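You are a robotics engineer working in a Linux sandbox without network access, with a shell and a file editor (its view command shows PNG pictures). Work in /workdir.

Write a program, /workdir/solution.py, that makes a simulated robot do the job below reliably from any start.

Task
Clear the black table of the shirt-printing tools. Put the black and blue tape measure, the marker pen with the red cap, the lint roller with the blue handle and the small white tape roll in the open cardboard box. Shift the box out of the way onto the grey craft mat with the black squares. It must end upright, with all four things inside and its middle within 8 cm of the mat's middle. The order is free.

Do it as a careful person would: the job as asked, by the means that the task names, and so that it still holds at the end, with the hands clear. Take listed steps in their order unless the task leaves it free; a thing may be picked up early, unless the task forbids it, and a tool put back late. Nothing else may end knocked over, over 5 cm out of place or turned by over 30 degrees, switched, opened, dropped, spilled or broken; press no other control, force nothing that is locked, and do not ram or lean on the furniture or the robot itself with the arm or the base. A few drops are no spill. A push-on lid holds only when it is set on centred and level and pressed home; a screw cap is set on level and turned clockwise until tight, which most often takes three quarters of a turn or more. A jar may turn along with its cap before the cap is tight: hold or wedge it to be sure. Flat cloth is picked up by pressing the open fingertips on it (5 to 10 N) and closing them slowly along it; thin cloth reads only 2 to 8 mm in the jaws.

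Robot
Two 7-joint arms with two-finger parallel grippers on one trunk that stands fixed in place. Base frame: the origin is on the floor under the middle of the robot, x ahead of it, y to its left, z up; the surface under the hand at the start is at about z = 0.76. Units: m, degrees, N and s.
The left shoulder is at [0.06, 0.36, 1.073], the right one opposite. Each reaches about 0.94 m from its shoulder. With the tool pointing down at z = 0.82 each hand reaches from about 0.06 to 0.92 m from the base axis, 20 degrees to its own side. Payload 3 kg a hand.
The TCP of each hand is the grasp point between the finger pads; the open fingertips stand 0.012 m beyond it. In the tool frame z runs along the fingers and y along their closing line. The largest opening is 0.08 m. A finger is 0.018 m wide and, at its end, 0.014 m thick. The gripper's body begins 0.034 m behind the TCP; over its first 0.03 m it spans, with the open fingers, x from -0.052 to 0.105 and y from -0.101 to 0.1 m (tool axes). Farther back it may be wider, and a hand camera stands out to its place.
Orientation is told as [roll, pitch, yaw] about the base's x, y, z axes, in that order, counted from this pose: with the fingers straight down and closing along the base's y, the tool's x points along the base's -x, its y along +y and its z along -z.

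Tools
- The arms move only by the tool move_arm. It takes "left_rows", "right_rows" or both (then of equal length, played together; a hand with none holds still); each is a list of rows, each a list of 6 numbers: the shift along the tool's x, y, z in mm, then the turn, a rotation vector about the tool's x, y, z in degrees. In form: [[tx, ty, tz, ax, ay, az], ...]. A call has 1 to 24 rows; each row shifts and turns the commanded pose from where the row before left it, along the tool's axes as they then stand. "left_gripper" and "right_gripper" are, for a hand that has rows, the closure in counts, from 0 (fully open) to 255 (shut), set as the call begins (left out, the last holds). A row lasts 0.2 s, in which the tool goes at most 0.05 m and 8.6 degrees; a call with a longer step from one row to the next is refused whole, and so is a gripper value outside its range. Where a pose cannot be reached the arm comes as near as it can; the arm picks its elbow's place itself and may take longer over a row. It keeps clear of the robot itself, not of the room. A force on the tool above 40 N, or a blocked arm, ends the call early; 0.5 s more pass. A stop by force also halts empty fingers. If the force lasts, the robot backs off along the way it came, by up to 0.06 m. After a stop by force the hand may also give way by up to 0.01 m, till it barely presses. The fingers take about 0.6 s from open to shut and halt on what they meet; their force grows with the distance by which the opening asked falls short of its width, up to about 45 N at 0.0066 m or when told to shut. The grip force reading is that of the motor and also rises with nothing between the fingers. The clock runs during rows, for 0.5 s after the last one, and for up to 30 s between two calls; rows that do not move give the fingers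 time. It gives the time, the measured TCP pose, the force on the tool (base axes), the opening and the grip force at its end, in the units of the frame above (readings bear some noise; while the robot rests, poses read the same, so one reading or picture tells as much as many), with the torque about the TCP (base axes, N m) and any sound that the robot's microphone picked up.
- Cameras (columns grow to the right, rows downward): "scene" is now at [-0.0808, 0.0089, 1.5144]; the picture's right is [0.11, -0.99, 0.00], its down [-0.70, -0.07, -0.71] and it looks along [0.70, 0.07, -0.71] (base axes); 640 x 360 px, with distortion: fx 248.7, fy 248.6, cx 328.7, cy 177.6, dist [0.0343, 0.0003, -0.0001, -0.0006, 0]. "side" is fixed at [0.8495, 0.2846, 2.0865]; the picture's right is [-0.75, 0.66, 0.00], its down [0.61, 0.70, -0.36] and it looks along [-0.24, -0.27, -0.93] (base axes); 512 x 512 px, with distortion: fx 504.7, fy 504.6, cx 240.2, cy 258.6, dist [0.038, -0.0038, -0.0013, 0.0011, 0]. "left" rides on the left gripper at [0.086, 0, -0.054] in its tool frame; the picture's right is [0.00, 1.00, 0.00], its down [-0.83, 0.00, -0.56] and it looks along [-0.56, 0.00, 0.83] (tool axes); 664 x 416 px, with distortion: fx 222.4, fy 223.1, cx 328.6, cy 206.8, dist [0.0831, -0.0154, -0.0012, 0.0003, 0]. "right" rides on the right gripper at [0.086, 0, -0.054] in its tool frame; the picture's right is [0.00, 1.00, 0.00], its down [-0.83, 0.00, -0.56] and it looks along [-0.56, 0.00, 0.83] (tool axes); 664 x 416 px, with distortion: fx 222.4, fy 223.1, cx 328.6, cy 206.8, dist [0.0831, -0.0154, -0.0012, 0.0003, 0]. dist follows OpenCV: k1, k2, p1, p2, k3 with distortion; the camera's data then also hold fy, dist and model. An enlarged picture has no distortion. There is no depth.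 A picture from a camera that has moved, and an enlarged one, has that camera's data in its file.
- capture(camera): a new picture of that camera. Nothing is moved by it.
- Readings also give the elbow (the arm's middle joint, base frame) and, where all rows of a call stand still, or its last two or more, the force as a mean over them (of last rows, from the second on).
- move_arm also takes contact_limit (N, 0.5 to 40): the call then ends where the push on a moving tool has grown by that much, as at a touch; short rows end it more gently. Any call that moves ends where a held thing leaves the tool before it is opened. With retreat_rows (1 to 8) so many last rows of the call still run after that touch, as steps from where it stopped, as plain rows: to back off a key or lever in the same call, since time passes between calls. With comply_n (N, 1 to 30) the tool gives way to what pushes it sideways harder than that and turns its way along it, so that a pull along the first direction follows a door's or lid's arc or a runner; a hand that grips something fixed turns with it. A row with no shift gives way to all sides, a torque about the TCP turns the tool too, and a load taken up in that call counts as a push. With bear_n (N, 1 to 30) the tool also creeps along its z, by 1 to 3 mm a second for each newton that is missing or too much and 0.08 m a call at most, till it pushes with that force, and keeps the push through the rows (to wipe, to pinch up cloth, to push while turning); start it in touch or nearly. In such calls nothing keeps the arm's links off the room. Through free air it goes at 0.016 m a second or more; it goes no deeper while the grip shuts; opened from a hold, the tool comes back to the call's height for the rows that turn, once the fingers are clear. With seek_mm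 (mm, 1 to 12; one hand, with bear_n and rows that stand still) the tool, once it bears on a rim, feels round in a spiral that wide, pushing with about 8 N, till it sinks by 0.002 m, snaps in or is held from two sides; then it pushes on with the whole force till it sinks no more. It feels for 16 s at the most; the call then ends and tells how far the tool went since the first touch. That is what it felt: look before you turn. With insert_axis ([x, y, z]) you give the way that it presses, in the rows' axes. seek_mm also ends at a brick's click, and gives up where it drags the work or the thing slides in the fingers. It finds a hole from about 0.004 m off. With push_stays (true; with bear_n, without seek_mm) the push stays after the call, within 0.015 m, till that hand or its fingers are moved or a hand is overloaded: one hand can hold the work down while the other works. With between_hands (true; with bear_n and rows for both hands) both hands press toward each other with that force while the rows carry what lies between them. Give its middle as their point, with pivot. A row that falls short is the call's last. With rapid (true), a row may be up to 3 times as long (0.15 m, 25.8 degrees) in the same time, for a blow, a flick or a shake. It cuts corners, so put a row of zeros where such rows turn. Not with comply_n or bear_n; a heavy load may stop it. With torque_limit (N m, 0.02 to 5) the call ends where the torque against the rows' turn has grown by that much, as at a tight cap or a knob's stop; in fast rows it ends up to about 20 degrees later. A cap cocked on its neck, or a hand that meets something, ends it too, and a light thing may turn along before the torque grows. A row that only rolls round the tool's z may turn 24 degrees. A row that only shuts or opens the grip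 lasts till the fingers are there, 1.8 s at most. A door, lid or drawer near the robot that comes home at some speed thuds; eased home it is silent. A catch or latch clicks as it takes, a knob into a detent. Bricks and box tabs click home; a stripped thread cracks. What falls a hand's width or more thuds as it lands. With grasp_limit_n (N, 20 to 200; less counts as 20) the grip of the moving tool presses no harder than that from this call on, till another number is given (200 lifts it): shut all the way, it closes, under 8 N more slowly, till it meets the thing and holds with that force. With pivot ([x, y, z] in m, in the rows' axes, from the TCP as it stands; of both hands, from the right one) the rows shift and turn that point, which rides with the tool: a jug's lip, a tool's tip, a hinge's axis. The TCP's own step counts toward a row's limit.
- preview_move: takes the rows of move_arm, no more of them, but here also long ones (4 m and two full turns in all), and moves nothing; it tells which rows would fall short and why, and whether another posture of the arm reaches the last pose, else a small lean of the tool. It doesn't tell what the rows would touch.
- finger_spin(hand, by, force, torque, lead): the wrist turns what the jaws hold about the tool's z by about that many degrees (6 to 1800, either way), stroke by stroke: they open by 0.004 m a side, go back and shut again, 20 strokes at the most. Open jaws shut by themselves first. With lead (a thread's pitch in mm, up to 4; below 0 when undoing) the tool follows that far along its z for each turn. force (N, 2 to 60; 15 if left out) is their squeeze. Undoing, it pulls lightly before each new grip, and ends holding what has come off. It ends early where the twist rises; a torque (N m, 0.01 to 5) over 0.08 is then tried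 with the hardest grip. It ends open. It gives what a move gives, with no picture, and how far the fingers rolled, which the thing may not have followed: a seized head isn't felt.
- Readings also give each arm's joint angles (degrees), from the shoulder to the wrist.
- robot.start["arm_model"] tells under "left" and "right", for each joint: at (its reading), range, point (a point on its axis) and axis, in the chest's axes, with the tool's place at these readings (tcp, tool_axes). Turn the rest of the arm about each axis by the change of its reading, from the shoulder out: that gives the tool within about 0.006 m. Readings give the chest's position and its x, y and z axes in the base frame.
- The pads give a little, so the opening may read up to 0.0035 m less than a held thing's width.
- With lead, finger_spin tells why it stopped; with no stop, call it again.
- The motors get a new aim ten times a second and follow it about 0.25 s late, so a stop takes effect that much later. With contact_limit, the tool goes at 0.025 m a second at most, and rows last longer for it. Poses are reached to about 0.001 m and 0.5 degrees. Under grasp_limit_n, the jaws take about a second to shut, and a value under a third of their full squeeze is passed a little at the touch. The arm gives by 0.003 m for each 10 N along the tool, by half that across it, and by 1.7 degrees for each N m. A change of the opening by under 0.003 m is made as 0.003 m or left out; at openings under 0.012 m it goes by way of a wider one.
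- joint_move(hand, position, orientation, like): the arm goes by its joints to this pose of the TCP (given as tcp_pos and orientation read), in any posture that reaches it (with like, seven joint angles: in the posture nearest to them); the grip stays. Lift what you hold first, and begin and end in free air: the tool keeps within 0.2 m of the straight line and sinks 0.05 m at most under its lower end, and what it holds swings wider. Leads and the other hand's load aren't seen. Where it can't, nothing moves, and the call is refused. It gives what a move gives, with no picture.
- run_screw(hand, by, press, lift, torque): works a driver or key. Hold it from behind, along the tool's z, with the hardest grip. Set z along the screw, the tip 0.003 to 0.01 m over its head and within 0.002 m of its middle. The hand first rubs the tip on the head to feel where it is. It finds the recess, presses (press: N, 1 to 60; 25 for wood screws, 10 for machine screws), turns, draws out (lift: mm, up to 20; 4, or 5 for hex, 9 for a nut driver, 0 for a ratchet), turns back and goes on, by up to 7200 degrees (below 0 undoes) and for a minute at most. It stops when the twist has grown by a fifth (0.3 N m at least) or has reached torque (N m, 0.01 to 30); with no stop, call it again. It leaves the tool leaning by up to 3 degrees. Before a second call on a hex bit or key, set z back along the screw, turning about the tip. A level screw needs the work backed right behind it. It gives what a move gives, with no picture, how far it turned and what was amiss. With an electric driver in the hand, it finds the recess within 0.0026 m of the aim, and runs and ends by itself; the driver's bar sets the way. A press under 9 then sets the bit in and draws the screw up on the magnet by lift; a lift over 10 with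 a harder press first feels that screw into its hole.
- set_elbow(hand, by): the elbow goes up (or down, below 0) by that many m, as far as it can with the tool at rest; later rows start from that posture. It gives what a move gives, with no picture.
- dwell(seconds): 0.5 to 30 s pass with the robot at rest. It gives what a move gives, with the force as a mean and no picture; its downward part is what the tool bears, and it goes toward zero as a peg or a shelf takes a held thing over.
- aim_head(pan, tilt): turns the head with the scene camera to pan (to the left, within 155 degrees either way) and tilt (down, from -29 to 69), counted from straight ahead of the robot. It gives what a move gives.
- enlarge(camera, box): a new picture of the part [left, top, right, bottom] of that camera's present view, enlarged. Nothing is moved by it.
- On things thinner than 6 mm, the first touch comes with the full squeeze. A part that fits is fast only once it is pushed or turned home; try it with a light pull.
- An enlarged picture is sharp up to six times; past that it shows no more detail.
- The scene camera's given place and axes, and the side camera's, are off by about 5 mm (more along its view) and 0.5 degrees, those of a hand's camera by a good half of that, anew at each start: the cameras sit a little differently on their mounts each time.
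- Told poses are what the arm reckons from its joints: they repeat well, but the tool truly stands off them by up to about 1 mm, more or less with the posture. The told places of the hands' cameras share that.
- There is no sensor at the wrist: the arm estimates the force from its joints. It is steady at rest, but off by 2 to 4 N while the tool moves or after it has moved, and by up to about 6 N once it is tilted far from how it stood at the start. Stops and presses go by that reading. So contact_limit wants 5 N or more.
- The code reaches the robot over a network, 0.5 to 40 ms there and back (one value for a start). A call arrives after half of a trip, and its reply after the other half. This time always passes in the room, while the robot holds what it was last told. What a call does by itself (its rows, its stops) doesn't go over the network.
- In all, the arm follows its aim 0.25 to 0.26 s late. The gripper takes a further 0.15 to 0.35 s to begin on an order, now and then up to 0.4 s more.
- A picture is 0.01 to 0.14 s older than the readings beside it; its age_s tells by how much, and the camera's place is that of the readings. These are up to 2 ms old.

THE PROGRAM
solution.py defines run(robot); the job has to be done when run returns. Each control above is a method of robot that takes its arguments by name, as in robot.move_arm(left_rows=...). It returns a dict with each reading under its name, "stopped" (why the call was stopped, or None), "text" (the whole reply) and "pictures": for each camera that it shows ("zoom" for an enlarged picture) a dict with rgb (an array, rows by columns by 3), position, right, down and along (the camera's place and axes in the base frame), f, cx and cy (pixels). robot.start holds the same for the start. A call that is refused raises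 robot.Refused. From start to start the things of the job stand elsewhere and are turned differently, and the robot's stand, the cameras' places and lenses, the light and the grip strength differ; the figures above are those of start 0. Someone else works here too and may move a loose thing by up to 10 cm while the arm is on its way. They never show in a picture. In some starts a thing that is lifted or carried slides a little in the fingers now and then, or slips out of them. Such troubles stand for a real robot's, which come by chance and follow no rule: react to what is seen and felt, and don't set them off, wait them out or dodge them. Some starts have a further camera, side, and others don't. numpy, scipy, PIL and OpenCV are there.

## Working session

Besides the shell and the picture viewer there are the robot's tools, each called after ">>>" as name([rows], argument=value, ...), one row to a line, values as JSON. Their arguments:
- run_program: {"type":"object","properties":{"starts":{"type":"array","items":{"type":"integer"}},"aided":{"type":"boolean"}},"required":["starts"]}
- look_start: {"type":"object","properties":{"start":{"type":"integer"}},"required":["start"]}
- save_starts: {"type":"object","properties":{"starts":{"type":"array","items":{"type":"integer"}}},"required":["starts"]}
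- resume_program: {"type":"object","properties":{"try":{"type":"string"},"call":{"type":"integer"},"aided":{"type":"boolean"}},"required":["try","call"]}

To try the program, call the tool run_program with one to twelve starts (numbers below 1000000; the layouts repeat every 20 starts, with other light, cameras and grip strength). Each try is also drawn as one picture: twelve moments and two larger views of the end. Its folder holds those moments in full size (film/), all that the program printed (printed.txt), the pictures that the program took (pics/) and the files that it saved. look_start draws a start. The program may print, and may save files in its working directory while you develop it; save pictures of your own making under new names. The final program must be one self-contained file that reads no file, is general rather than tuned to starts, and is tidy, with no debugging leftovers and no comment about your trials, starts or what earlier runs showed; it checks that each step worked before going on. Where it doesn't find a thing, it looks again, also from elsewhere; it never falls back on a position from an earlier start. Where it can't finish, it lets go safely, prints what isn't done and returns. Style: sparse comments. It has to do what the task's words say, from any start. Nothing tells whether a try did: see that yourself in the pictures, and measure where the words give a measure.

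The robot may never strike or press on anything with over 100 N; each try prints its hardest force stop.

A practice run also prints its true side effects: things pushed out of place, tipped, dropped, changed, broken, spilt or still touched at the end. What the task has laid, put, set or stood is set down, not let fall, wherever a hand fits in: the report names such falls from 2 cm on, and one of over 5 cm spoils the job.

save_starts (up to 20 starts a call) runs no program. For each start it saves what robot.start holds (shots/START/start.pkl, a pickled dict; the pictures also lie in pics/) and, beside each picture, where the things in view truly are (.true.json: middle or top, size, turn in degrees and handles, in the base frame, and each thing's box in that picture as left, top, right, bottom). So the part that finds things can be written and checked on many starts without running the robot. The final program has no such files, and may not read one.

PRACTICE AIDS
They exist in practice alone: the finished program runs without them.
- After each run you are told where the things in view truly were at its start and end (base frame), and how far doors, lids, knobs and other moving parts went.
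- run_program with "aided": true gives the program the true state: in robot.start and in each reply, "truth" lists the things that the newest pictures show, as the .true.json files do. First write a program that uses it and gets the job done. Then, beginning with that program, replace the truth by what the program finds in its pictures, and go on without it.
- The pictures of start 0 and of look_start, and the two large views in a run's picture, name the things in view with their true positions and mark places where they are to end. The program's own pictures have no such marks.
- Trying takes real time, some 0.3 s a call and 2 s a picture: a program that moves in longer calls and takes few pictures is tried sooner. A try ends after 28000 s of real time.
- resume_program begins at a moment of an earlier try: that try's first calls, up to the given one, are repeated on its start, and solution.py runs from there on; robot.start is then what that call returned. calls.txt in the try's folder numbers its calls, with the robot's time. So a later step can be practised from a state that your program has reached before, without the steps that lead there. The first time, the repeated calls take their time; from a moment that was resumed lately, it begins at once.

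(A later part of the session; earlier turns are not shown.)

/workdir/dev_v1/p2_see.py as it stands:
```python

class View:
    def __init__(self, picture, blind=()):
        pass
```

```bash
cd /workdir; cat dev/p2_see.py
```

```text
# ---------------------------------------------------------------- seeing

CAMERA_IN_HAND = np.array([-0.086, 0, 0.054])
WHITE, RED, BLUE, GREY, DARK = range(1, 6)


def rod(*sections, axis=0, sides=14):
    """Points round an axis; each section is a place along it and the radius there."""
    turns = np.arange(sides) * 2 * np.pi / sides
    points = [[along, radius * np.cos(turn), radius * np.sin(turn)] for along, radius in sections for turn in turns]
    return np.roll(points, axis, 1)


def block(xs, ys, zs):
    return np.array(list(itertools.product(xs, ys, zs)))


# Each thing as convex parts of one colour.
PARTS = {
    RING: [(GREY, rod((-0.009, 0.025), (0.009, 0.025), axis=2)), (WHITE, rod((0.009, 0.025), axis=2)),
           (DARK, rod((0.0091, 0.0125), axis=2))],
    MARKER: [(RED, rod((0.018, 0.009), (0.0675, 0.008))), (WHITE, rod((-0.06, 0.008), (0.017, 0.0085))),
             (RED, rod((-0.0675, 0.007), (-0.06, 0.008)))],
    ROLLER: [(WHITE, rod((0.006, 0.026), (0.107, 0.026))), (BLUE, rod((0.107, 0.018), (0.109, 0.018))),
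             (BLUE, rod((-0.02, 0.01), (0.006, 0.0145))), (BLUE, rod((-0.108, 0.009), (-0.07, 0.013), (-0.02, 0.01)))],
    MEASURE: [(DARK, np.vstack([rod((-0.0155, 0.0335), (0.0155, 0.0335), axis=1),
                                block((-0.033, 0.034), (-0.0155, 0.0155), (-0.033,))])),
              (BLUE, rod((0.0155, 0.0265), (0.019, 0.0265), axis=1)),
              (BLUE, rod((-0.0155, 0.0265), (-0.019, 0.0265), axis=1)),
              (DARK, block((-0.009, 0.01), (0.02,), (-0.02, 0.025))),
              (DARK, block((-0.02, 0.018), (-0.0192,), (-0.007, 0.007))),
              (BLUE, block((-0.008, 0.008), (-0.007, 0.007), (0.0325, 0.0385)) @ rotation(pitch=45).T)],
}
POINTS = {name: np.vstack([points for _, points in parts]) for name, parts in PARTS.items()}


def part_order(points, eye):
    """Sorts the parts of a thing from behind its middle to before it."""
    middle = points.mean(0)
    return np.linalg.norm(middle) * (1 if eye @ middle > (points @ middle).min() else -1)


def fill(canvas, pixels, value):
    cv2.fillConvexPoly(canvas, cv2.convexHull(np.int32(np.round(pixels * 16))), value, shift=4)


def grown(mask, radius):
    return cv2.dilate(mask.astype(np.uint8), np.ones((2 * radius + 1,) * 2, np.uint8)) > 0


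class View:
    """A hand camera's picture, without distortion, and where in it the hand and its load are not in the way."""

    def __init__(self, picture, arm):
        self.camera = Pose(picture['position'] + arm.frame.R @ arm.camera_shift,
                           np.column_stack([picture[key] for key in ('right', 'down', 'along')]))
        self.lens = np.array([[picture['f'], 0, picture['cx']], [0, picture['fy'], picture['cy']], [0, 0, 1]])
        distortion = np.array(picture['dist'], float)
        self.rgb = cv2.undistort(picture['rgb'].astype(np.float32), self.lens, distortion)
        self.shape = self.rgb.shape[:2]
        blank = cv2.undistort(np.ones(self.shape, np.float32), self.lens, distortion) < 0.99
        finger = [[(0, -0.012), (0.014, -0.012), (0, 0.008), (0.027, 0.008)],
                  [(0.004, 0.008), (0.027, 0.008), (0.004, 0.036), (0.045, 0.036)]]
        hand = [arm.frame.apply([[x, side * (arm.width / 2 + out), z] for out, z in part for x in (-0.01, 0.01)])
                for part in finger for side in (-1, 1)]
        load = [(arm.frame @ arm.load.pose).apply(points) for _, points in PARTS[arm.load.name]] if arm.load else []
        self.clear = ~(grown(blank | self.covered(hand), 4) | grown(self.covered(load), 16))

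    def project(self, points):
        rays = (np.asarray(points) - self.camera.p) @ self.camera.R @ self.lens.T
        return rays[..., :2] / np.maximum(rays[..., 2:], 0.004)

    def pixels_for(self, length, point):
        return int(length * self.lens[0, 0] / np.linalg.norm(point - self.camera.p))

    def on_level(self, pixel, z):
        ray = self.camera.R @ np.linalg.solve(self.lens, [*pixel, 1])
        return self.camera.p + ray * (z - self.camera.p[2]) / min(ray[2], -0.05)

    def covered(self, bodies):
        canvas = np.zeros(self.shape, np.uint8)
        for points in bodies:
            fill(canvas, self.project(points), 1)
        return canvas > 0

    def draw(self, name, pose, canvas, corner=0):
        eye = pose.inverse().apply(self.camera.p)
        for colour, points in sorted(PARTS[name], key=lambda part: part_order(part[1], eye)):
            fill(canvas, self.project(pose.apply(points)) - corner, colour)
        return canvas

    def sample(self, image, points):
        """The image's values at these rows of points; 0 where they are out of view."""
        return cv2.remap(image.astype(np.float32), self.project(points).astype(np.float32), None, cv2.INTER_LINEAR)


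def level_grid(xs, ys, z, step):
    return np.stack(np.meshgrid(np.arange(*xs, step), np.arange(*ys, step), [z], indexing='ij'), -1)[:, :, 0]


# The corners of the box's rim, of the flaps that hang outside its walls, and of its bottom.
BOX_BODY = np.vstack([outline(BOX_RIM, BOX_HEIGHT, 1), outline([0.114, 0.125], 0.068, 1),
                      outline([0.095, 0.144], 0.068, 1), outline(BOX_WALL, 0, 1)])


def box_body(box):
    return box.apply(BOX_BODY)


def box_pose(x, y, yaw, rise=0.0, roll=0.0, pitch=0.0):
    axes = rotation(roll, pitch, yaw)
    return Pose((x, y, TABLE + rise + np.abs(axes[2, :2]) @ BOX_WALL), axes)


def box_guesses(view, brown, step=0.005):
    """The x, y and yaw at which a rim best parts brown from not brown."""
    grid = level_grid((0.1, 1.25), (-0.6, 0.8), RIM, step)
    near = np.linalg.norm(grid - view.camera.p, axis=2) < 3.5 * (view.camera.p[2] - RIM)
    level = view.sample(np.clip(2 * brown - 1.6, -1, 1) * view.clear, grid) * near
    offsets, found = level_grid((-0.19, 0.191), (-0.19, 0.191), 0, step), []
    for yaw in range(-90, 90, 5):
        outside = (np.abs(offsets @ rotation(yaw=yaw))[..., :2] - BOX_RIM).max(2)
        kernel = 0.15 * (outside < 0) - np.sign(outside) * (np.abs(outside) < 0.018)
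        _, score, _, (column, row) = cv2.minMaxLoc(cv2.filter2D(level, -1, kernel, borderType=cv2.BORDER_CONSTANT))
        found.append((score, *grid[row, column, :2], yaw))
    return [guess[1:] for guess in sorted(found)[-3:]]


def box_edges(view, card, box, reach):
    """Points of the box's outline in its own frame; for each, its normal in the view, and the pixel and
    the height of the strongest step out of cardboard along that normal."""
    corners = view.project(box_body(box))
    hull = cv2.convexHull(np.float32(corners), returnPoints=False)[:, 0]
    points, normals = [], []
    for a, b in zip(hull, np.roll(hull, -1)):
        side = np.linspace(BOX_BODY[a], BOX_BODY[b], int(np.linalg.norm(BOX_BODY[a] - BOX_BODY[b]) / 0.005) + 2)[2:-2]
        dx, dy = (corners[b] - corners[a]) / np.linalg.norm(corners[b] - corners[a])
        points += list(side)
        normals += [(dy, -dx)] * len(side)
    points, normals, offsets = np.array(points), np.array(normals), np.arange(-reach - 2, reach + 2.1, 0.5)
    pixels = np.float32(view.project(box.apply(points))[:, None] + normals[:, None] * offsets[:, None])
    brown, light, clear = np.moveaxis(cv2.remap(card, pixels, None, cv2.INTER_LINEAR), 2, 0)
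    steps = (brown[:, :-8] - brown[:, 8:]) * (clear[:, :-8] * clear[:, 8:] > 0.99)
    steps += np.clip(0.15 * (light[:, :-8] - light[:, 8:]), 0, np.maximum(2 * steps, 0))
    shown = clear[:, len(offsets) // 2] > 0.99
    return points[shown], normals[shown], pixels[shown, 4 + steps[shown].argmax(1)], steps[shown].max(1)


def fit_box(view, card, start, lean=()):
    """How well the box's outline is borne out near the start, and box_pose's values there."""
    values = np.array(start, float)
    stiffness = np.array([0, 0, 0, 500, 0.4, 0.4])[:len(values)]
    for reach in (0.02, 0.012, 0.007, 0.005):
        box = box_pose(*values, *lean)
        points, normals, aims, steps = box_edges(view, card, box, view.pixels_for(reach, at_height(box.p, RIM)) + 2)
        sureness, strength = np.where(points[:, 2] > BOX_HEIGHT - 0.001, 1, 0.35), np.clip(steps - 0.2, 0, 1)

        def misfit(trial):
            return sureness * ((view.project(box_pose(*trial, *lean).apply(points)) - aims) * normals).sum(1)

        values = least_squares(lambda trial: np.r_[strength * misfit(trial), stiffness * trial], values,
                               loss='soft_l1', x_scale='jac', max_nfev=15).x
    borne = (steps > 0.3) & (np.abs(misfit(values)) < 2.5)
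    on_ends = np.argmax(np.abs(points[:, :2]) - BOX_RIM, 1) == 1
    least = min(borne[on_ends].sum(), borne[~on_ends].sum())
    return borne.sum() / max(len(borne), 1) * min(least / 12, 1) * (abs(values[3]) < 0.02 and values[0] > 0.25), [*values, *lean]


def see_box(view, expected=None):
    """The box's pose, or None. It may lean on something that lies under it."""
    red, green, blue = np.moveaxis(np.sqrt(cv2.GaussianBlur(view.rgb, (3, 3), 0.6) + 10), 2, 0)
    brown = np.minimum(red - blue - np.percentile((red - blue)[view.clear], 25), 1.6)
    card = np.float32(np.dstack([brown, green, view.clear]))
    starts = box_guesses(view, brown)
    if expected:
        lean = Rotation.from_matrix(expected.R).as_euler('xyz', degrees=True)[:2]
        fits = [fit_box(view, card, (*start, 0), lean) for start in starts + [(*expected.p[:2], expected.yaw)]]
    else:
        fits = [fit_box(view, card, (*start, 0, 0, 0)) for start in starts]
    score, values = max(fits, key=lambda fit: fit[0])
    if not expected and np.hypot(*values[4:]) < 2:
        values = fit_box(view, card, values[:4], (0, 0))[1]
    SCORES['tilted'] = score, values; SCORES['box'] = score, box_pose(*values[:2], wrap(values[2], 180), 0, *values[4:]); SCORES['card'] = card, box_pose(*values)
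    return box_pose(*values[:2], wrap(values[2], 180), 0, *values[4:]) if score > 0.65 else None


def see_mat(view, box, step=0.006):
    """The middle of the grey mat with its black squares, or None."""
    grid = level_grid((0.3, 1.4), (-0.6, 0.8), TABLE + 0.002, step)
    shown = np.float32(view.sample(view.clear & ~view.covered([box_body(box)] if box else []), grid) > 0.99)
    light = view.sample(np.log(view.rgb[..., 1] + 10) - 4.5, grid) * shown
    offsets, found = level_grid((-0.42, 0.421), (-0.42, 0.421), 0, step), []

    def total(image, kernel):
        return cv2.filter2D(image, -1, np.float32(kernel), borderType=cv2.BORDER_CONSTANT)

    for yaw in range(-45, 46, 5):
        local = np.abs(offsets @ rotation(yaw=yaw))[..., :2]
        out, beyond = local.max(2), (local - MAT_HALF).max(2)
        region = beyond < 0.025
        black = region & ((beyond > 0) | ((out < 0.145) & ((out - 0.023) % 0.048 < 0.025)))
        area = total(shown, region) + 1
        mean, share = total(light, region) / area, total(shown, black) / area
        spread = np.sqrt(np.abs((total(light ** 2, region) / area - mean ** 2 + 0.01) * (share * (1 - share) + 0.01)))
        match = (share * mean - total(light, black) / area) / spread * (area > 0.25 * region.sum())
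        _, score, _, (column, row) = cv2.minMaxLoc(match)
        found.append((score, *grid[row, column, :2]))
    score, x, y = max(found)
    SCORES['mat'] = score, x, y
    return np.array([x, y]) if score > 0.6 else None


# The ways that each thing can rest, the usual one first: its roll, the height of its middle, the span of yaws that differ.
STANCES = {RING: [(0, 0.009, 1)], MARKER: [(0, 0.009, 360)], ROLLER: [(0, 0.026, 360)],
           MEASURE: [(0, 0.033, 360), (90, 0.018, 360), (-90, 0.018, 360)]}
# The patch that gives a thing away: its colour, its place along the thing, and its inner and outer radius.
CLUES = {RING: (WHITE, 0, 0.011, 0.024), MARKER: (RED, 0.043, 0, 0.014), ROLLER: (BLUE, -0.05, 0, 0.025),
         MEASURE: (BLUE, 0, 0, 0.016)}
LEAST_CONTRAST = {WHITE: 0.45, RED: 0.3, BLUE: 0.25}
LEAST_SHARE = {RING: 0.85, MARKER: 0.6, ROLLER: 0.6, MEASURE: 1.0}
LEAST_LIKENESS = 0.73
PAD = 90


class Ground:
    """The table, or the box's floor, as far as one view shows it."""

    def __init__(self, view, box, inside, dark):
        self.view, self.box, self.inside = view, box, inside
        self.z = FLOOR if inside else TABLE
        if inside:
            self.shown = view.clear & view.covered([box.apply(outline(BOX_INNER, BOX_HEIGHT, 1))])
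        else:
            self.shown = view.clear & ~grown(view.covered([box_body(box)]), 2)
        rgb = cv2.GaussianBlur(view.rgb, (3, 3), 0.6) * (dark.mean() / dark)
        red, green, blue = np.moveaxis(np.log(rgb + (6 if inside else 15)), 2, 0)
        self.tints = {WHITE: np.maximum(np.minimum(np.minimum(red, green), blue), 0 if inside else np.log(dark.mean() + 15)),
                      RED: np.clip(np.minimum(red, red + blue - green) - green, 0.1, 0.7),
                      BLUE: np.clip(blue - (red + green) / 2, -0.2 if inside else 0.05, 0.7)}

    def bears(self, points):
        local = np.abs(self.box.inverse().apply(points)[..., :2])
        in_sight = np.linalg.norm(points - self.view.camera.p, axis=-1) < 1.9 * (self.view.camera.p[2] - self.z)
        return in_sight & (np.all(local < BOX_INNER, -1) == self.inside)

    def resting(self, stance, x, y, yaw):
        return Pose((x, y, self.z + stance[1]), rotation(stance[0], 0, yaw))

    def drawing(self, name, pose):
        """The window of the view round the thing in this pose, its colours drawn there, and the window's margin."""
        view = self.view
        pixels = view.project(pose.apply(POINTS[name]))
        margin = np.clip(view.pixels_for(0.012, pose.p), 5, 14)
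        low = np.clip(pixels.min(0) - margin, 0, np.array(view.shape[::-1]) - 2).astype(int)
        high = np.clip(pixels.max(0) + margin, low + 2, view.shape[::-1]).astype(int)
        drawn = view.draw(name, pose, np.zeros((high - low)[::-1], np.uint8), low)
        return np.s_[low[1]:high[1], low[0]:high[0]], drawn, margin

    def likeness(self, name, pose):
        """How well the colours of the thing in this pose go with those in the view; at most 1."""
        window, drawn, margin = self.drawing(name, pose)
        counted = grown(drawn, margin) & self.shown[window]
        fits = []
        for colour in {colour for colour, _ in PARTS[name]} & set(self.tints):
            part = cv2.GaussianBlur(np.float32((drawn == colour) + 0.5 * (drawn == GREY)), (5, 5), 1)
            expected, found = part[counted], self.tints[colour][window][counted]
            if expected.sum() < max(0.4 * part.sum(), 20) or expected.std() < 0.05:
                return 0.0
            contrast = np.mean((expected - expected.mean()) * found) / expected.var()
            fits.append(contrast * expected.std() / (found.std() + 1e-3) * np.clip(contrast / LEAST_CONTRAST[colour], 0, 1))
        return float(np.mean(fits) + min(fits)) / 2

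    def clues(self, name, count=5, step=0.004):
        """The places that look most like the thing's telling patch."""
        colour, _, inner, outer = CLUES[name]
        grid = level_grid((0.2, 1.15), (-0.65, 0.8), self.z + STANCES[name][0][1] + 0.006, step)
        shown = self.view.sample(self.shown, grid)
        tint = self.view.sample(self.tints[colour] * self.shown, grid)
        radius = np.linalg.norm(level_grid((-0.048, 0.05), (-0.048, 0.05), 0, step), axis=2)

        def mean(kernel):
            return cv2.filter2D(tint, -1, np.float32(kernel)) / (cv2.filter2D(shown, -1, np.float32(kernel)) + 0.01)

        rest = mean((radius > outer + 0.004) & (radius < outer + 0.02))
        if inner:
            rest = np.maximum(rest, mean(radius < inner))
        strength = (mean((radius >= inner) & (radius <= outer)) - rest) * (shown > 0.5) * self.bears(grid)
        peaks = (strength == cv2.dilate(strength, np.ones((13, 13)))) & (strength > LEAST_CONTRAST[colour] / 15)
        return list(grid[peaks][np.argsort(-strength[peaks])[:count]])

    def aligned(self, name, stance, yaw, clue, tint):
        """The x, y and yaw of the thing when it is shifted to where its telling colour is strongest near the clue."""
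        colour, along = CLUES[name][:2]
        pose = self.resting(stance, *(clue - along * rotation(yaw=yaw)[:, 0])[:2], yaw)
        (rows, cols), drawn, _ = self.drawing(name, pose)
        reach = min(self.view.pixels_for(0.045, clue), PAD)
        near = tint[rows.start + PAD - reach:rows.stop + PAD + reach, cols.start + PAD - reach:cols.stop + PAD + reach]
        shift = np.subtract(cv2.minMaxLoc(cv2.matchTemplate(near, np.float32(drawn == colour), cv2.TM_CCOEFF))[3], reach)
        return (*(pose.p + self.view.on_level(self.view.project(clue) + shift, clue[2]) - clue)[:2], yaw)

    def refined(self, name, stance, start):
        """The best likeness and pose near the start; a thing that is largely hidden or rests oddly counts for less."""
        steps = np.array([0.004, 0.004, 10])
        simplex = np.vstack([np.zeros(3), np.eye(3)]) + np.divide(start, steps)
        best = minimize(lambda x: -self.likeness(name, self.resting(stance, *(x * steps))), simplex[0], method='Nelder-Mead',
                        options={'initial_simplex': simplex, 'xatol': 0.1, 'fatol': 0.002, 'maxfev': 120})
        pose = self.resting(stance, *(best.x * steps))
        share = self.view.sample(self.shown, pose.apply([POINTS[name]])).mean()
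        trust = min(share / LEAST_SHARE[name], 1) * (1 if stance == STANCES[name][0] else 0.92)
        return -best.fun * trust * self.bears(pose.p), pose

    def find(self, name, expected):
        """The best likeness and pose of the thing on this ground; it counts for more where it is expected."""
        results, clues, tint = [(0.0, None)], self.clues(name), self.tints[CLUES[name][0]]
        if expected and self.bears(expected.p):
            clues.append(expected.apply([CLUES[name][1], 0, 0]))
        if not clues or not self.shown.any():
            return results[0]
        plain = np.median(tint[self.shown])
        tint = np.pad(np.where(self.shown, tint, plain), PAD, constant_values=plain).astype(np.float32)
        for stance in STANCES[name]:
            starts = [self.aligned(name, stance, yaw, clue, tint) for clue in clues for yaw in range(0, stance[2], 15)]
            rated = sorted((self.likeness(name, self.resting(stance, *start)), start) for start in starts)
            for start in [start for likeness, start in rated[-3:] if likeness > 0.2]:
                likeness, pose = self.refined(name, stance, start)
                results.append((likeness + 0.1 * bool(expected and np.linalg.norm(pose.p - expected.p) < 0.015), pose))
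        return max(results, key=lambda result: result[0])


def see_things(view, box, expected):
    """The poses of the things that the view shows, on the table or in the box."""
    table = view.clear & ~view.covered([box_body(box)]) & (view.rgb.max(2) < 110)
    dark = np.median(view.rgb[table], 0) + 1 if table.sum() > 5000 else np.full(3, 40.0)
    grounds = [Ground(view, box, inside, dark) for inside in (False, True)]
    seen = {}
    for name in (ROLLER, MARKER, RING, MEASURE):
        likeness, pose = max((ground.find(name, expected.get(name)) for ground in grounds), key=lambda result: result[0])
        SCORES[name] = likeness, pose
        if likeness > LEAST_LIKENESS:
            seen[name] = pose
            for ground in grounds:
                ground.shown &= ~grown(view.draw(name, pose, np.zeros(view.shape, np.uint8)), 2)
    return seen
SCORES = {}
```

```bash
cd /workdir; cat dev/p3_job.py
```

```text
# ---------------------------------------------------------------- arms

# The wrist may be this near to the shoulder and this far from it; beyond, the hand has to lean.
WRIST_SPAN = (0.235, 0.7)
LEANS = sorted((0.004 * abs(roll) + 0.0015 * abs(pitch), roll, pitch)
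               for roll in range(-14, 15, 7) for pitch in range(-24, 37, 6))
USUAL_POSTURE = [0, -48, 0, 149, 0, 78, 0]
Load = collections.namedtuple('Load', 'name pose width grasp')


class Arm:
    def __init__(self, robot, name, side):
        self.robot, self.name, self.side = robot, name, side
        self.shoulder = np.add(robot.start['arm_model'][name]['point'][0], robot.start['chest position'])
        self.home = np.array([0.36, 0.42 * side, 1.14])
        self.load = None
        self.camera_shift = np.zeros(3)
        self.read(robot.start)
        self.pos, self.angles = self.read_pos, self.read_angles

    def read(self, reply):
        self.read_pos = np.array(reply[self.name + '_tcp_pos'])
        self.read_angles = np.array(reply[self.name + '_orientation'])
        self.width = reply[self.name + '_grip_width']

    @property
    def frame(self):
        return Pose(self.read_pos, rotation(*self.read_angles))

    def wrist_span(self, frame):
        x, y, z = frame.inverse().apply(self.shoulder)
        return np.hypot(np.hypot(x, y) - 0.088, z - 0.207)

    def reaches(self, frame, heights):
        clear_of_other_arm = self.side * frame.p[1] > -0.15 or frame.p[0] > 0.55
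        return clear_of_other_arm and all(
            WRIST_SPAN[0] <= self.wrist_span(frame.backed_to(z)) <= WRIST_SPAN[1] for z in heights)

    def within_reach(self, point, angles=(0, 0, 0)):
        frame = Pose(point, rotation(*angles))
        outward = at_height(frame.p - self.shoulder, 0) / flat_distance(frame.p, self.shoulder)
        for _ in range(8):
            span = self.wrist_span(frame)
            frame.p += outward * (np.clip(span, *WRIST_SPAN) - span)
        return frame.p

    def wrist_yaw(self, point, yaw):
        """The same yaw, counted as the wrist's range allows it at that point, or None."""
        middle = heading(point - self.shoulder) - 45 * self.side
        turn = wrap(yaw - middle)
        return middle + turn if abs(turn) < 145 else None

    def send(self, rows, **options):
        reply = self.robot.move_arm(**{self.name + '_rows': rows}, **options)
        self.read(reply)
        return not reply['stopped']

    def follow(self, path, length, angles, step, touch, opening):
        """Moves along path(0..1) and turns on the way; False if it was stopped or fell short."""
        angles = self.angles if angles is None else np.array(angles, float)
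        count = int(np.ceil(max(length / step, np.linalg.norm(angles - self.angles) / 7.5, 1)))
        points, turns = [path(k / count) for k in range(count + 1)], np.linspace(self.angles, angles, count + 1)
        axes = [rotation(*turn) @ TOOL_DOWN for turn in turns]
        rows = [np.r_[1000 * axes[k].T @ (points[k + 1] - points[k]),
                      Rotation.from_matrix(axes[k].T @ axes[k + 1]).as_rotvec(degrees=True)].tolist()
                for k in range(count)]
        options = {} if touch is None else {'contact_limit': touch}
        if opening is not None:
            options[self.name + '_gripper'] = self.counts(opening)
        for first in range(0, count, 24):
            last = min(first + 24, count)
            free = self.send(rows[first:last], **options)
            self.pos, self.angles = points[last], turns[last]
            lag = wrap(self.read_angles - self.angles)
            if not free or np.linalg.norm(self.read_pos - self.pos) > 0.005 or np.abs(lag).max() > 2.5:
                self.pos, self.angles = self.read_pos, self.angles + lag
                return False
        return True

    def move(self, goal, angles=None, step=0.04, touch=None, opening=None):
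        start, shift = self.pos, goal - self.pos
        return self.follow(lambda share: start + share * shift, np.linalg.norm(shift), angles, step, touch, opening)

    def to_height(self, z, **options):
        """Moves along the fingers to that height."""
        return self.move(Pose(self.pos, rotation(*self.angles)).backed_to(z).p, **options)

    def swing(self, goal, angles, opening):
        """Rises above the box and swings round the shoulder to the goal, or as near as the arm reaches."""
        if self.pos[2] < TRAVEL_Z - 0.02 and not self.to_height(TRAVEL_Z, step=0.03):
            return False
        start, end = [np.array([np.hypot(x, y), np.arctan2(y, x), z])
                      for x, y, z in (self.pos - self.shoulder, self.within_reach(goal, angles) - self.shoulder)]

        def arc(share):
            radius, bearing, z = start + share * (end - start)
            return self.shoulder + [radius * np.cos(bearing), radius * np.sin(bearing), z]

        length = np.linalg.norm((end - start) * [1, max(start[0], end[0]), 1])
        return self.follow(arc, length, angles, 0.04, None, opening)

    def travel(self, goal, angles, opening=None):
        """As swing; an arm that falls short is brought into its usual posture and tries once more."""
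        if self.swing(goal, angles, opening):
            return True
        if (self.load and not self.still_holds()) or self.pos[2] < TRAVEL_Z - 0.02:
            return False
        try:
            self.read(self.robot.joint_move(hand=self.name, position=self.home.tolist(), orientation=[0, 0, 0],
                                            like=USUAL_POSTURE))
        except self.robot.Refused:
            return False
        self.pos, self.angles = self.read_pos, self.read_angles
        return self.swing(goal, angles, opening)

    @staticmethod
    def counts(opening):
        return int(round(255 * np.clip(1 - opening / FULL_OPENING, 0, 1)))

    def grip(self, opening):
        self.send([[0.0] * 6], **{self.name + '_gripper': self.counts(opening)})
        if self.width < min(opening, FULL_OPENING) - 0.004:
            self.send([[0.0] * 6] * 3)

    def still_holds(self):
        if self.load and self.width < self.load.width / 2:
            self.load = None
        return self.load is not None

    def park(self):
        if np.linalg.norm(self.pos - self.home) > 0.02:
            self.travel(self.home, (0, 0, 0))

    def put_back(self):
        """Sets the load down where it was taken from; it is held on to if it does not get down there."""
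        grasp = self.load.grasp
        if self.travel(grasp.frame.backed_to(TRAVEL_Z).p, grasp.angles):
            self.move(grasp.frame.p, step=0.005, touch=8)
            if self.pos[2] < grasp.frame.p[2] + 0.02:
                self.grip(grasp.opening)
                self.load = None


# ---------------------------------------------------------------- the job

ROLLER_ANGLE = 46.5
# The hand's angle to the box and its share of the play, across and along, at each thing's usual place.
USUAL_PLACE = {RING: (-30, (1, 1)), MARKER: (0, (1, -1)), ROLLER: (-ROLLER_ANGLE, (0, 1)), MEASURE: (180, (-1, -1))}
# The flat things are then pushed to the box's ends, from the first share to the second.
SWEEP = {RING: ((-1, -1), (1, 1)), MARKER: ((-1, 1), (-1, -1))}
# Points that the camera is brought over to see the table.
NEAR_TABLE = [(0.365, 0.26), (0.365, -0.24)]
WHOLE_TABLE = [(0.33, 0.0), (0.6, 0.45), (0.33, 0.5), (0.33, -0.48), (0.8, 0.3), (0.6, -0.3)]
BOX_GRIP_DEPTH = 0.027
BOX_LIFT = 0.035


class Job:
    def __init__(self, robot):
        self.robot = robot
        self.left, self.right = self.arms = Arm(robot, 'left', 1), Arm(robot, 'right', -1)
        self.mat = self.box = None
        self.loose = {}
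        self.packed = {}
        self.failed = collections.defaultdict(list)

    def use(self, arm):
        for other in self.arms:
            if other is not arm:
                other.park()
        return arm

    def free_arm_for(self, point):
        free = [arm for arm in self.arms if not arm.still_holds()]
        return self.use(min(free, key=lambda arm: flat_distance(point, arm.shoulder) - 0.06 * arm.side))

    # ---- looking

    def look(self, arm):
        return View(self.robot.capture(camera=arm.name)['pictures'][arm.name], arm)

    def look_over(self, point, facing_robot=False):
        """A view from straight above the point, or from as near as the arm gets."""
        arm = self.free_arm_for(point)
        angles = (0, 25, 0)
        if facing_robot or point[0] > 0.55:
            angles = (0, 14, arm.side * max(-180, arm.side * heading(point - arm.shoulder[:2]) - 185))
        arm.travel(at_height(point, 1.17) - rotation(*angles) @ CAMERA_IN_HAND, angles, opening=FULL_OPENING)
        return self.look(arm)

    def note_things(self, view, names):
        """Takes in where this view shows the named things; gives the names of those that it shows."""
        expected = {**self.loose, **{name: self.box @ local for name, local in self.packed.items()}}
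        seen = {name: pose for name, pose in see_things(view, self.box, expected).items() if name in names}
        for name, pose in seen.items():
            local = self.box.inverse() @ pose
            if np.all(np.abs(local.p[:2]) < BOX_INNER) and pose.p[2] < RIM:
                self.packed[name] = local
                self.loose.pop(name, None)
            else:
                self.loose[name] = pose
                self.packed.pop(name, None)
        return set(seen)

    def missing(self):
        return [name for name in ORDER if name not in self.loose and name not in self.packed]

    def unpacked(self):
        return [name for name in ORDER if name not in self.packed]

    def survey(self, points=NEAR_TABLE):
        for point in points:
            self.note_things(self.look_over(point), ORDER)

    def search(self):
        """Looks in and round the box and all over the table until nothing is missing."""
        beside = [(-0.2, 0), (0, 0), (0, 0.22), (0, -0.22), (0.15, 0), (0.05, 0.08), (-0.05, -0.08)]
        for point in [self.box.p[:2] + offset for offset in beside] + NEAR_TABLE + WHOLE_TABLE:
            if self.missing():
                self.note_things(self.look_over(point), self.unpacked())

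    def find_mat(self):
        for arm, position, yaw in ((self.left, (0.62, 0.14, 1.15), 0), (self.right, (0.6, -0.1, 1.2), 20),
                                   (self.left, (0.55, 0.35, 1.25), -20)):
            self.use(arm).travel(position, (0, 0, yaw), opening=FULL_OPENING)
            view = self.look(arm)
            self.box = self.box or see_box(view)
            mat = see_mat(view, self.box)
            if mat is not None:
                self.mat = mat
                return
        raise GiveUp('the mat was not found')

    def find_box(self):
        """Measures the box from above, after a search if it is not where it was."""
        for point in ([self.box.p[:2]] if self.box else []) + [(0.5, 0.1), (0.7, 0.1)] + NEAR_TABLE + WHOLE_TABLE:
            for _ in range(3):
                view = self.look_over(point, facing_robot=True)
                box = see_box(view)
                if box is None:
                    break
                self.box = box
                if flat_distance(box.p, point) < 0.04:
                    return view
                point = box.p[:2]
        raise GiveUp('the box was not found')

    def adjust_camera(self, arm):
        """Sights the box from opposite sides; the two places differ by twice the camera's offset on its mount."""
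        sighted = []
        for yaw in sorted((0, -180 * arm.side), key=lambda yaw: abs(yaw - arm.angles[2])):
            point = at_height(self.box.p, BOX_VIEW_Z) + rotation(yaw=yaw) @ [0.027, 0, 0]
            if not self.use(arm).travel(point, (0, 0, yaw), opening=FULL_OPENING):
                return
            sighted.append(see_box(self.look(arm), self.box))
        if all(sighted) and flat_distance(sighted[0].p, sighted[1].p) < 0.022:
            shift = at_height(sighted[0].p - sighted[1].p, 0) / 2
            arm.camera_shift = arm.camera_shift + arm.frame.R.T @ shift
            self.box = Pose(sighted[1].p + shift, sighted[1].R)

    # ---- shifting the box

    def obstacles(self, but=None):
        return [columns(name, pose) for name, pose in self.loose.items() if name != but]

    def box_route(self, start, end):
        """The way points of the box's middle, and how high it has to be carried."""
        tall = [thing for thing in self.obstacles() if thing[:, 2].max() > TABLE + BOX_LIFT - 0.01]
        least = min(gap_beside_box(start, tall) - 0.002, 0.015)
        for corner in ((start + end) / 2, np.array([end[0], start[1]]), np.array([start[0], end[1]])):
            way = np.vstack([np.linspace(start, corner, 10), np.linspace(corner, end, 10)])
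            if min(gap_beside_box(point, tall) for point in way) >= least:
                return [corner, end], BOX_LIFT
        return [(start + end) / 2, end], np.vstack(tall)[:, 2].max() - TABLE + 0.02

    def take_box(self, arm):
        """Grips the box by the middle of its near wall."""
        for z in (TRAVEL_Z, RIM + 0.03):
            tcp = self.box.apply([-BOX_WALL[0] - 0.001, 0, BOX_HEIGHT - BOX_GRIP_DEPTH])
            angles = (0, 0, self.box.yaw - 90 * arm.side)
            above = arm.within_reach(at_height(tcp, z + tcp[2] + BOX_GRIP_DEPTH - RIM))
            if not (arm.travel if z == TRAVEL_Z else arm.move)(above, angles, opening=0.07):
                return False
        box = see_box(self.look(arm), self.box)
        if box is None or flat_distance(box.p, self.box.p) > 0.025:
            return False
        if not arm.move(tcp, step=0.004, touch=8):
            if arm.pos[2] > tcp[2] + 0.015:
                return False
            arm.to_height(arm.pos[2] + 0.004)
        arm.grip(0)
        return 0.006 < arm.width < 0.022

    def carry_box(self, arm, goal):
        """Lifts the gripped box and sets it down square at the goal, or sooner if it slides in the fingers."""
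        firm, to_wall = arm.width - 0.004, np.array([-BOX_WALL[0] - 0.004, 0])
        way, lift = self.box_route(self.box.p[:2], goal)
        rest = RIM - BOX_GRIP_DEPTH + 0.001
        going = arm.to_height(rest + lift, step=0.01)
        for point in way:
            going = going and arm.move(arm.within_reach(at_height(point + to_wall, rest + lift)),
                                       (0, 0, -90 * arm.side), step=0.02) and arm.width > firm
        if arm.width > 0.003:
            arm.to_height(rest, step=0.003, touch=8)
        self.box = Pose.level(at_height(arm.pos[:2] - to_wall, TABLE), 0)

    def bring_box(self, goal, tolerance):
        for _ in range(10):
            arm = self.free_arm_for(self.box.p)
            if self.take_box(arm):
                self.carry_box(arm, goal)
            arm.grip(0.07)
            view = self.find_box()
            if flat_distance(self.box.p, goal) < tolerance:
                return view
        raise GiveUp('the box could not be shifted')

    def loading_spot(self, names, away_from=None):
        """The clear place for the box, near the mat's edge, at which most of these things can be loaded."""
        usual = np.array([self.mat[0] - MAT_HALF[0] - 0.04, np.clip(self.mat[1], -0.04, 0.04)])
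        offsets = sorted(itertools.product(np.arange(-2, 5) * 0.04, np.arange(-4, 7) * 0.04), key=np.linalg.norm)
        best = (), None
        for spot in usual + np.array(offsets):
            box = Pose.level(at_height(spot, TABLE), 0)
            if (spot[1] < self.mat[1] - 0.27 or gap_beside_box(spot, self.obstacles()) < 0.025
                    or not any(self.can_load(arm, box) for arm in self.arms)
                    or (away_from is not None and flat_distance(spot, away_from) < 0.15)):
                continue
            loadable = tuple(any(grasp.gap > 0.008 for grasp in self.grasps(name, box, [])) for name in names)
            if best[1] is None or loadable > best[0]:
                best = loadable, spot
            if all(loadable):
                break
        if best[1] is None:
            raise GiveUp('there is no room for the box')
        return best[1]

    # ---- picking up

    @staticmethod
    def can_load(arm, box):
        return flat_distance(box.p, arm.shoulder) < 0.745

    def grasps(self, name, box, others, arms=None):
        """Every grasp that an arm can make and then bring into this box, with the least lean."""
        pose, obstacles = self.loose[name], [box_columns(box)]
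        for arm in [arm for arm in arms or self.arms if self.can_load(arm, box)]:
            for hold, (spare, dearer) in itertools.product(holds(name, pose), ((0.03, 0), (0.014, 0.02))):
                yaw = arm.wrist_yaw(pose.p, hold.yaw)
                if yaw is None:
                    continue
                opening = min(hold.width + spare, FULL_OPENING)
                hand, point = hand_columns(opening), Pose.level(pose.p, yaw).apply([hold.ahead, 0, 0])
                for lean_cost, roll, pitch in LEANS:
                    frame = Pose(point, rotation(roll, pitch, yaw))
                    lowest = (frame.apply(hand[:, :3])[:, 2] - hand[:, 3] * np.sin(np.radians(frame.tilt))).min()
                    up = max(hold.up, TABLE + 0.002 - lowest)
                    frame = frame.backed_to(point[2] + up)
                    if up < hold.up + 0.006 and arm.reaches(frame, np.linspace(frame.p[2], TRAVEL_Z, 7)):
                        gap = min(clearance(hand, frame.backed_to(z), obstacles) for z in (frame.p[2], RIM - 0.05))
                        if gap > 0.002:
                            gap = min(gap, clearance(hand, frame, others), 0.012)
                            cost = hold.cost + dearer + lean_cost + 5 * (up - hold.up) - 8 * gap
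                            yield Grasp(arm, frame, (roll, pitch, yaw), hold.width, opening, gap, cost)
                        break

    def plan_grasp(self, name, ready_arm=None):
        """The best grasp, or None; an arm that is ready over the thing turns as little as it can."""
        def cost(grasp):
            arm, yaw = grasp.arm, grasp.angles[2]
            turn = abs(yaw - arm.angles[2]) / 2e3 if ready_arm else abs(yaw + 30 * arm.side) / 2e4
            across = max(0, 0.1 - arm.side * grasp.frame.p[1]) - 0.08 * arm.side
            repeats = sum(old.arm is arm and flat_distance(old.frame.p, grasp.frame.p) < 0.01
                          and abs(old.angles[2] - yaw) < 20 for old in self.failed[name])
            return grasp.cost + turn + 0.5 * across + 0.04 * repeats

        grasps = self.grasps(name, self.box, self.obstacles(but=name), ready_arm and [ready_arm])
        return min(grasps, key=cost, default=None)

    def sight_grasp(self, arm, name):
        """Looks afresh at the thing under the hand and plans anew; None if it is gone or hemmed in."""
        if name not in self.note_things(self.look(arm), list(self.loose)):
            del self.loose[name]
        return self.plan_grasp(name, arm) if name in self.loose else None

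    def pick(self, name, grasp):
        arm = self.use(grasp.arm)
        if not arm.camera_shift.any():
            self.adjust_camera(arm)
        # Seen from the side, a thing shows more of itself than from straight above.
        sides = grasp.frame.backed_to(TRAVEL_Z).apply([[0, -0.08, 0], [0, 0.08, 0]])
        aside = min(sides, key=lambda point: abs(flat_distance(point, arm.shoulder) - 0.5))
        arm.travel(at_height(aside, TRAVEL_Z), grasp.angles, opening=FULL_OPENING)
        grasp = self.sight_grasp(arm, name)
        if grasp is None:
            return False
        hover = grasp.frame.p[2] + 0.07
        if not (arm.travel(grasp.frame.backed_to(TRAVEL_Z).p, grasp.angles, opening=grasp.opening)
                and arm.to_height(hover, step=0.03)):
            return False
        grasp = self.sight_grasp(arm, name)
        if grasp is None:
            return False
        above = grasp.frame.backed_to(hover).p
        if flat_distance(above, arm.pos) > 0.025 or np.abs(grasp.angles - arm.angles).max() > 20:
            return False
        if not arm.move(above, grasp.angles, opening=grasp.opening):
            return False
        if not arm.move(grasp.frame.p, step=0.005, touch=10):
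            if arm.pos[2] > grasp.frame.p[2] + 0.004:
                return False
            arm.to_height(arm.pos[2] + 0.003)
        in_hand = Pose(arm.read_pos, rotation(0, *arm.read_angles[1:])).inverse() @ self.loose[name]
        in_hand.p[1] = 0
        arm.grip(0)
        if abs(arm.width - grasp.width) > 0.007:
            arm.grip(grasp.opening)
            return False
        del self.loose[name]
        arm.load = Load(name, in_hand, arm.width, grasp)
        arm.to_height(TRAVEL_Z, step=0.025)
        return True

    # ---- packing

    def in_box(self, xy, z):
        return at_height(self.box.apply(at_height(xy, 0)), z)

    def plan_place(self, arm, blocked):
        """The hand's angle to the box and the TCP's spot in it that leave the load most room, or None."""
        name = arm.load.name
        load = columns(name, arm.load.pose, -1)
        moving = np.vstack([hand_columns(arm.load.width + 0.008), load])
        z = FLOOR - TABLE - min(load[:, 2].min(), -0.012)
        obstacles = [columns(other, pose) for other, pose in self.packed.items()]
        angles = (-ROLLER_ANGLE, ROLLER_ANGLE) if name == ROLLER else (-30, -15, 0, 15, 30)
        best = -np.inf, None
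        for angle in (angle + flip for angle in angles for flip in (0, 180)):
            room, yaw = Room(moving, angle), arm.wrist_yaw(self.box.p, self.box.yaw + angle)
            if yaw is None or room.play.min() < -0.002:
                continue
            for share in itertools.product((-1, 0, 1), repeat=2):
                spot = at_height(room.spot(share), z)
                if not (arm.reaches(Pose.level(self.in_box(spot, 0), 0), [FLOOR, RIM - 0.05])
                        and arm.reaches(Pose.level(self.in_box(room.middle, 0), 0), [RIM + 0.06])):
                    continue
                usual = (angle, share) == USUAL_PLACE[name]
                frame = Pose.level(spot, angle)
                worth = min(clearance(moving, frame, obstacles), 0.008) - propped_height(moving, frame, obstacles)
                worth += 0.008 * usual + 0.1 * min(room.play.min(), 0.008) - 0.01 * blocked.count(angle)
                if worth > best[0]:
                    best = worth, Place(angle, yaw, room, spot, usual)
        return best[1]

    def lower_into_box(self, arm, place):
        middle, angles = place.room.middle, (0, 0, place.yaw)
        if arm.load.name == ROLLER:
            # The roller passes the rim more lengthwise than the hand behind it can.
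            entry = (0, 0, place.yaw + np.sign(wrap(place.angle, 180)) * 12)
            if not (arm.move(self.in_box(middle, RIM + 0.06), entry) and arm.to_height(RIM - 0.022, step=0.005, touch=8)):
                return False
        inside = (arm.move(self.in_box(middle, min(arm.pos[2], RIM + 0.07)), angles)
                  and arm.to_height(RIM - 0.05, step=0.005, touch=8)
                  and arm.move(self.in_box(place.spot, RIM - 0.05), step=0.01))
        if not inside:
            return False
        # A load that was taken aslant meets the floor early and is then pressed level.
        rest = FLOOR + arm.load.grasp.frame.p[2] - TABLE
        if not arm.to_height(rest, step=0.004, touch=8) and arm.pos[2] > rest + 0.008 and arm.still_holds():
            arm.to_height(rest, step=0.002, touch=8)
        return arm.pos[2] < rest + 0.03

    def sweep(self, arm, angle, start, end):
        """Pushes a flat thing to the box's end with the back of a finger, to leave the middle free."""
        room = Room(hand_columns(0), angle)
        over, low = FLOOR + 0.04, FLOOR + 0.0165
        if arm.to_height(over) and arm.move(self.in_box(room.spot(start), over), step=0.01, opening=0):
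            arm.grip(0)
            if arm.to_height(low, step=0.004, touch=8) and arm.move(self.in_box(room.spot(end), low), step=0.005, touch=12):
                arm.grip(0.07)

    def set_down(self, arm, place):
        name = arm.load.name
        if self.lower_into_box(arm, place) and arm.still_holds():
            self.packed[name] = self.box.inverse() @ arm.frame @ arm.load.pose
            arm.grip(arm.load.width + 0.012)
            arm.load = None
            if place.usual and name in SWEEP:
                self.sweep(arm, place.angle, *SWEEP[name])
        if arm.pos[2] < RIM - 0.045:
            arm.to_height(RIM - 0.05, step=0.015)
            arm.move(self.in_box(place.room.middle, RIM - 0.05), step=0.01)
        arm.to_height(TRAVEL_Z, step=0.025)

    def stow(self, arm):
        blocked = []
        for _ in range(7):
            if not arm.still_holds():
                break
            place = self.plan_place(arm, blocked)
            if place is None:
                self.bring_box(self.loading_spot([]), 0.03)
                continue
            if not self.use(arm).travel(self.in_box(place.room.middle, BOX_VIEW_Z), (0, 0, place.yaw)):
                continue
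            box = see_box(self.look(arm), self.box)
            if box is None or flat_distance(box.p, self.box.p) > 0.02:
                self.find_box()
                continue
            self.box = box
            place = self.plan_place(arm, blocked) or place
            self.set_down(arm, place)
            blocked.append(place.angle)
        if arm.still_holds():
            self.use(arm).put_back()
        if arm.still_holds():
            raise GiveUp('a thing could not be set down')
        arm.travel(at_height(arm.pos, BOX_VIEW_Z), (0, 0, arm.angles[2]), opening=FULL_OPENING)
        view = self.look(arm)
        self.box = see_box(view, self.box) or self.box
        self.note_things(view, ORDER)

    def load_next(self):
        """One step towards an empty table; False if none is left to take."""
        names = sorted(self.loose, key=lambda name: (len(self.failed[name]) // 3, ORDER.index(name)))
        for least_gap in (-0.001, -np.inf):
            for name in names:
                grasp = self.plan_grasp(name)
                if grasp is None:
                    spot = self.loading_spot([name] + [other for other in names if other != name])
                    if flat_distance(spot, self.box.p) > 0.03:
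                        self.bring_box(spot, 0.03)
                        return True
                elif grasp.gap > least_gap:
                    if self.pick(name, grasp):
                        self.stow(grasp.arm)
                    else:
                        self.failed[name].append(grasp)
                    return True
        return False

    def pack(self):
        for _ in range(2):
            for _ in range(30):
                self.search()
                if not self.load_next():
                    break
            if not self.missing():
                return
            # What is still missing may be hidden by the box.
            self.bring_box(self.loading_spot([], away_from=self.box.p), 0.05)

    def deliver(self):
        """Shifts the box to the middle of the mat; gives a view of it there."""
        self.find_mat()
        self.find_box()
        for _ in range(3):
            view = self.bring_box(self.mat, 0.05)
            mat = see_mat(view, self.box)
            if mat is None or flat_distance(self.box.p, mat) < 0.06:
                return view
            self.mat = mat
        raise GiveUp('the box did not get to the middle of the mat')

    def do(self):
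        self.find_mat()
        self.find_box()
        self.survey()
        for _ in range(2):
            spot = self.loading_spot([name for name in ORDER if name in self.loose])
            self.note_things(self.bring_box(spot, 0.03), ORDER)
            self.pack()
            if len(self.note_things(self.deliver(), ORDER)) < len(ORDER):
                self.survey([spot] + NEAR_TABLE)
            if not self.loose:
                return

    def let_go(self):
        for arm in self.arms:
            if arm.still_holds():
                self.use(arm).put_back()
            arm.park()


def run(robot):
    job = Job(robot)
    try:
        job.do()
    except (GiveUp, robot.Refused) as reason:
        print('Not done: the box is not on the mat;', reason)
    for name in job.unpacked():
        print('Not done: the', name, 'is not in the box')
    job.let_go()
```

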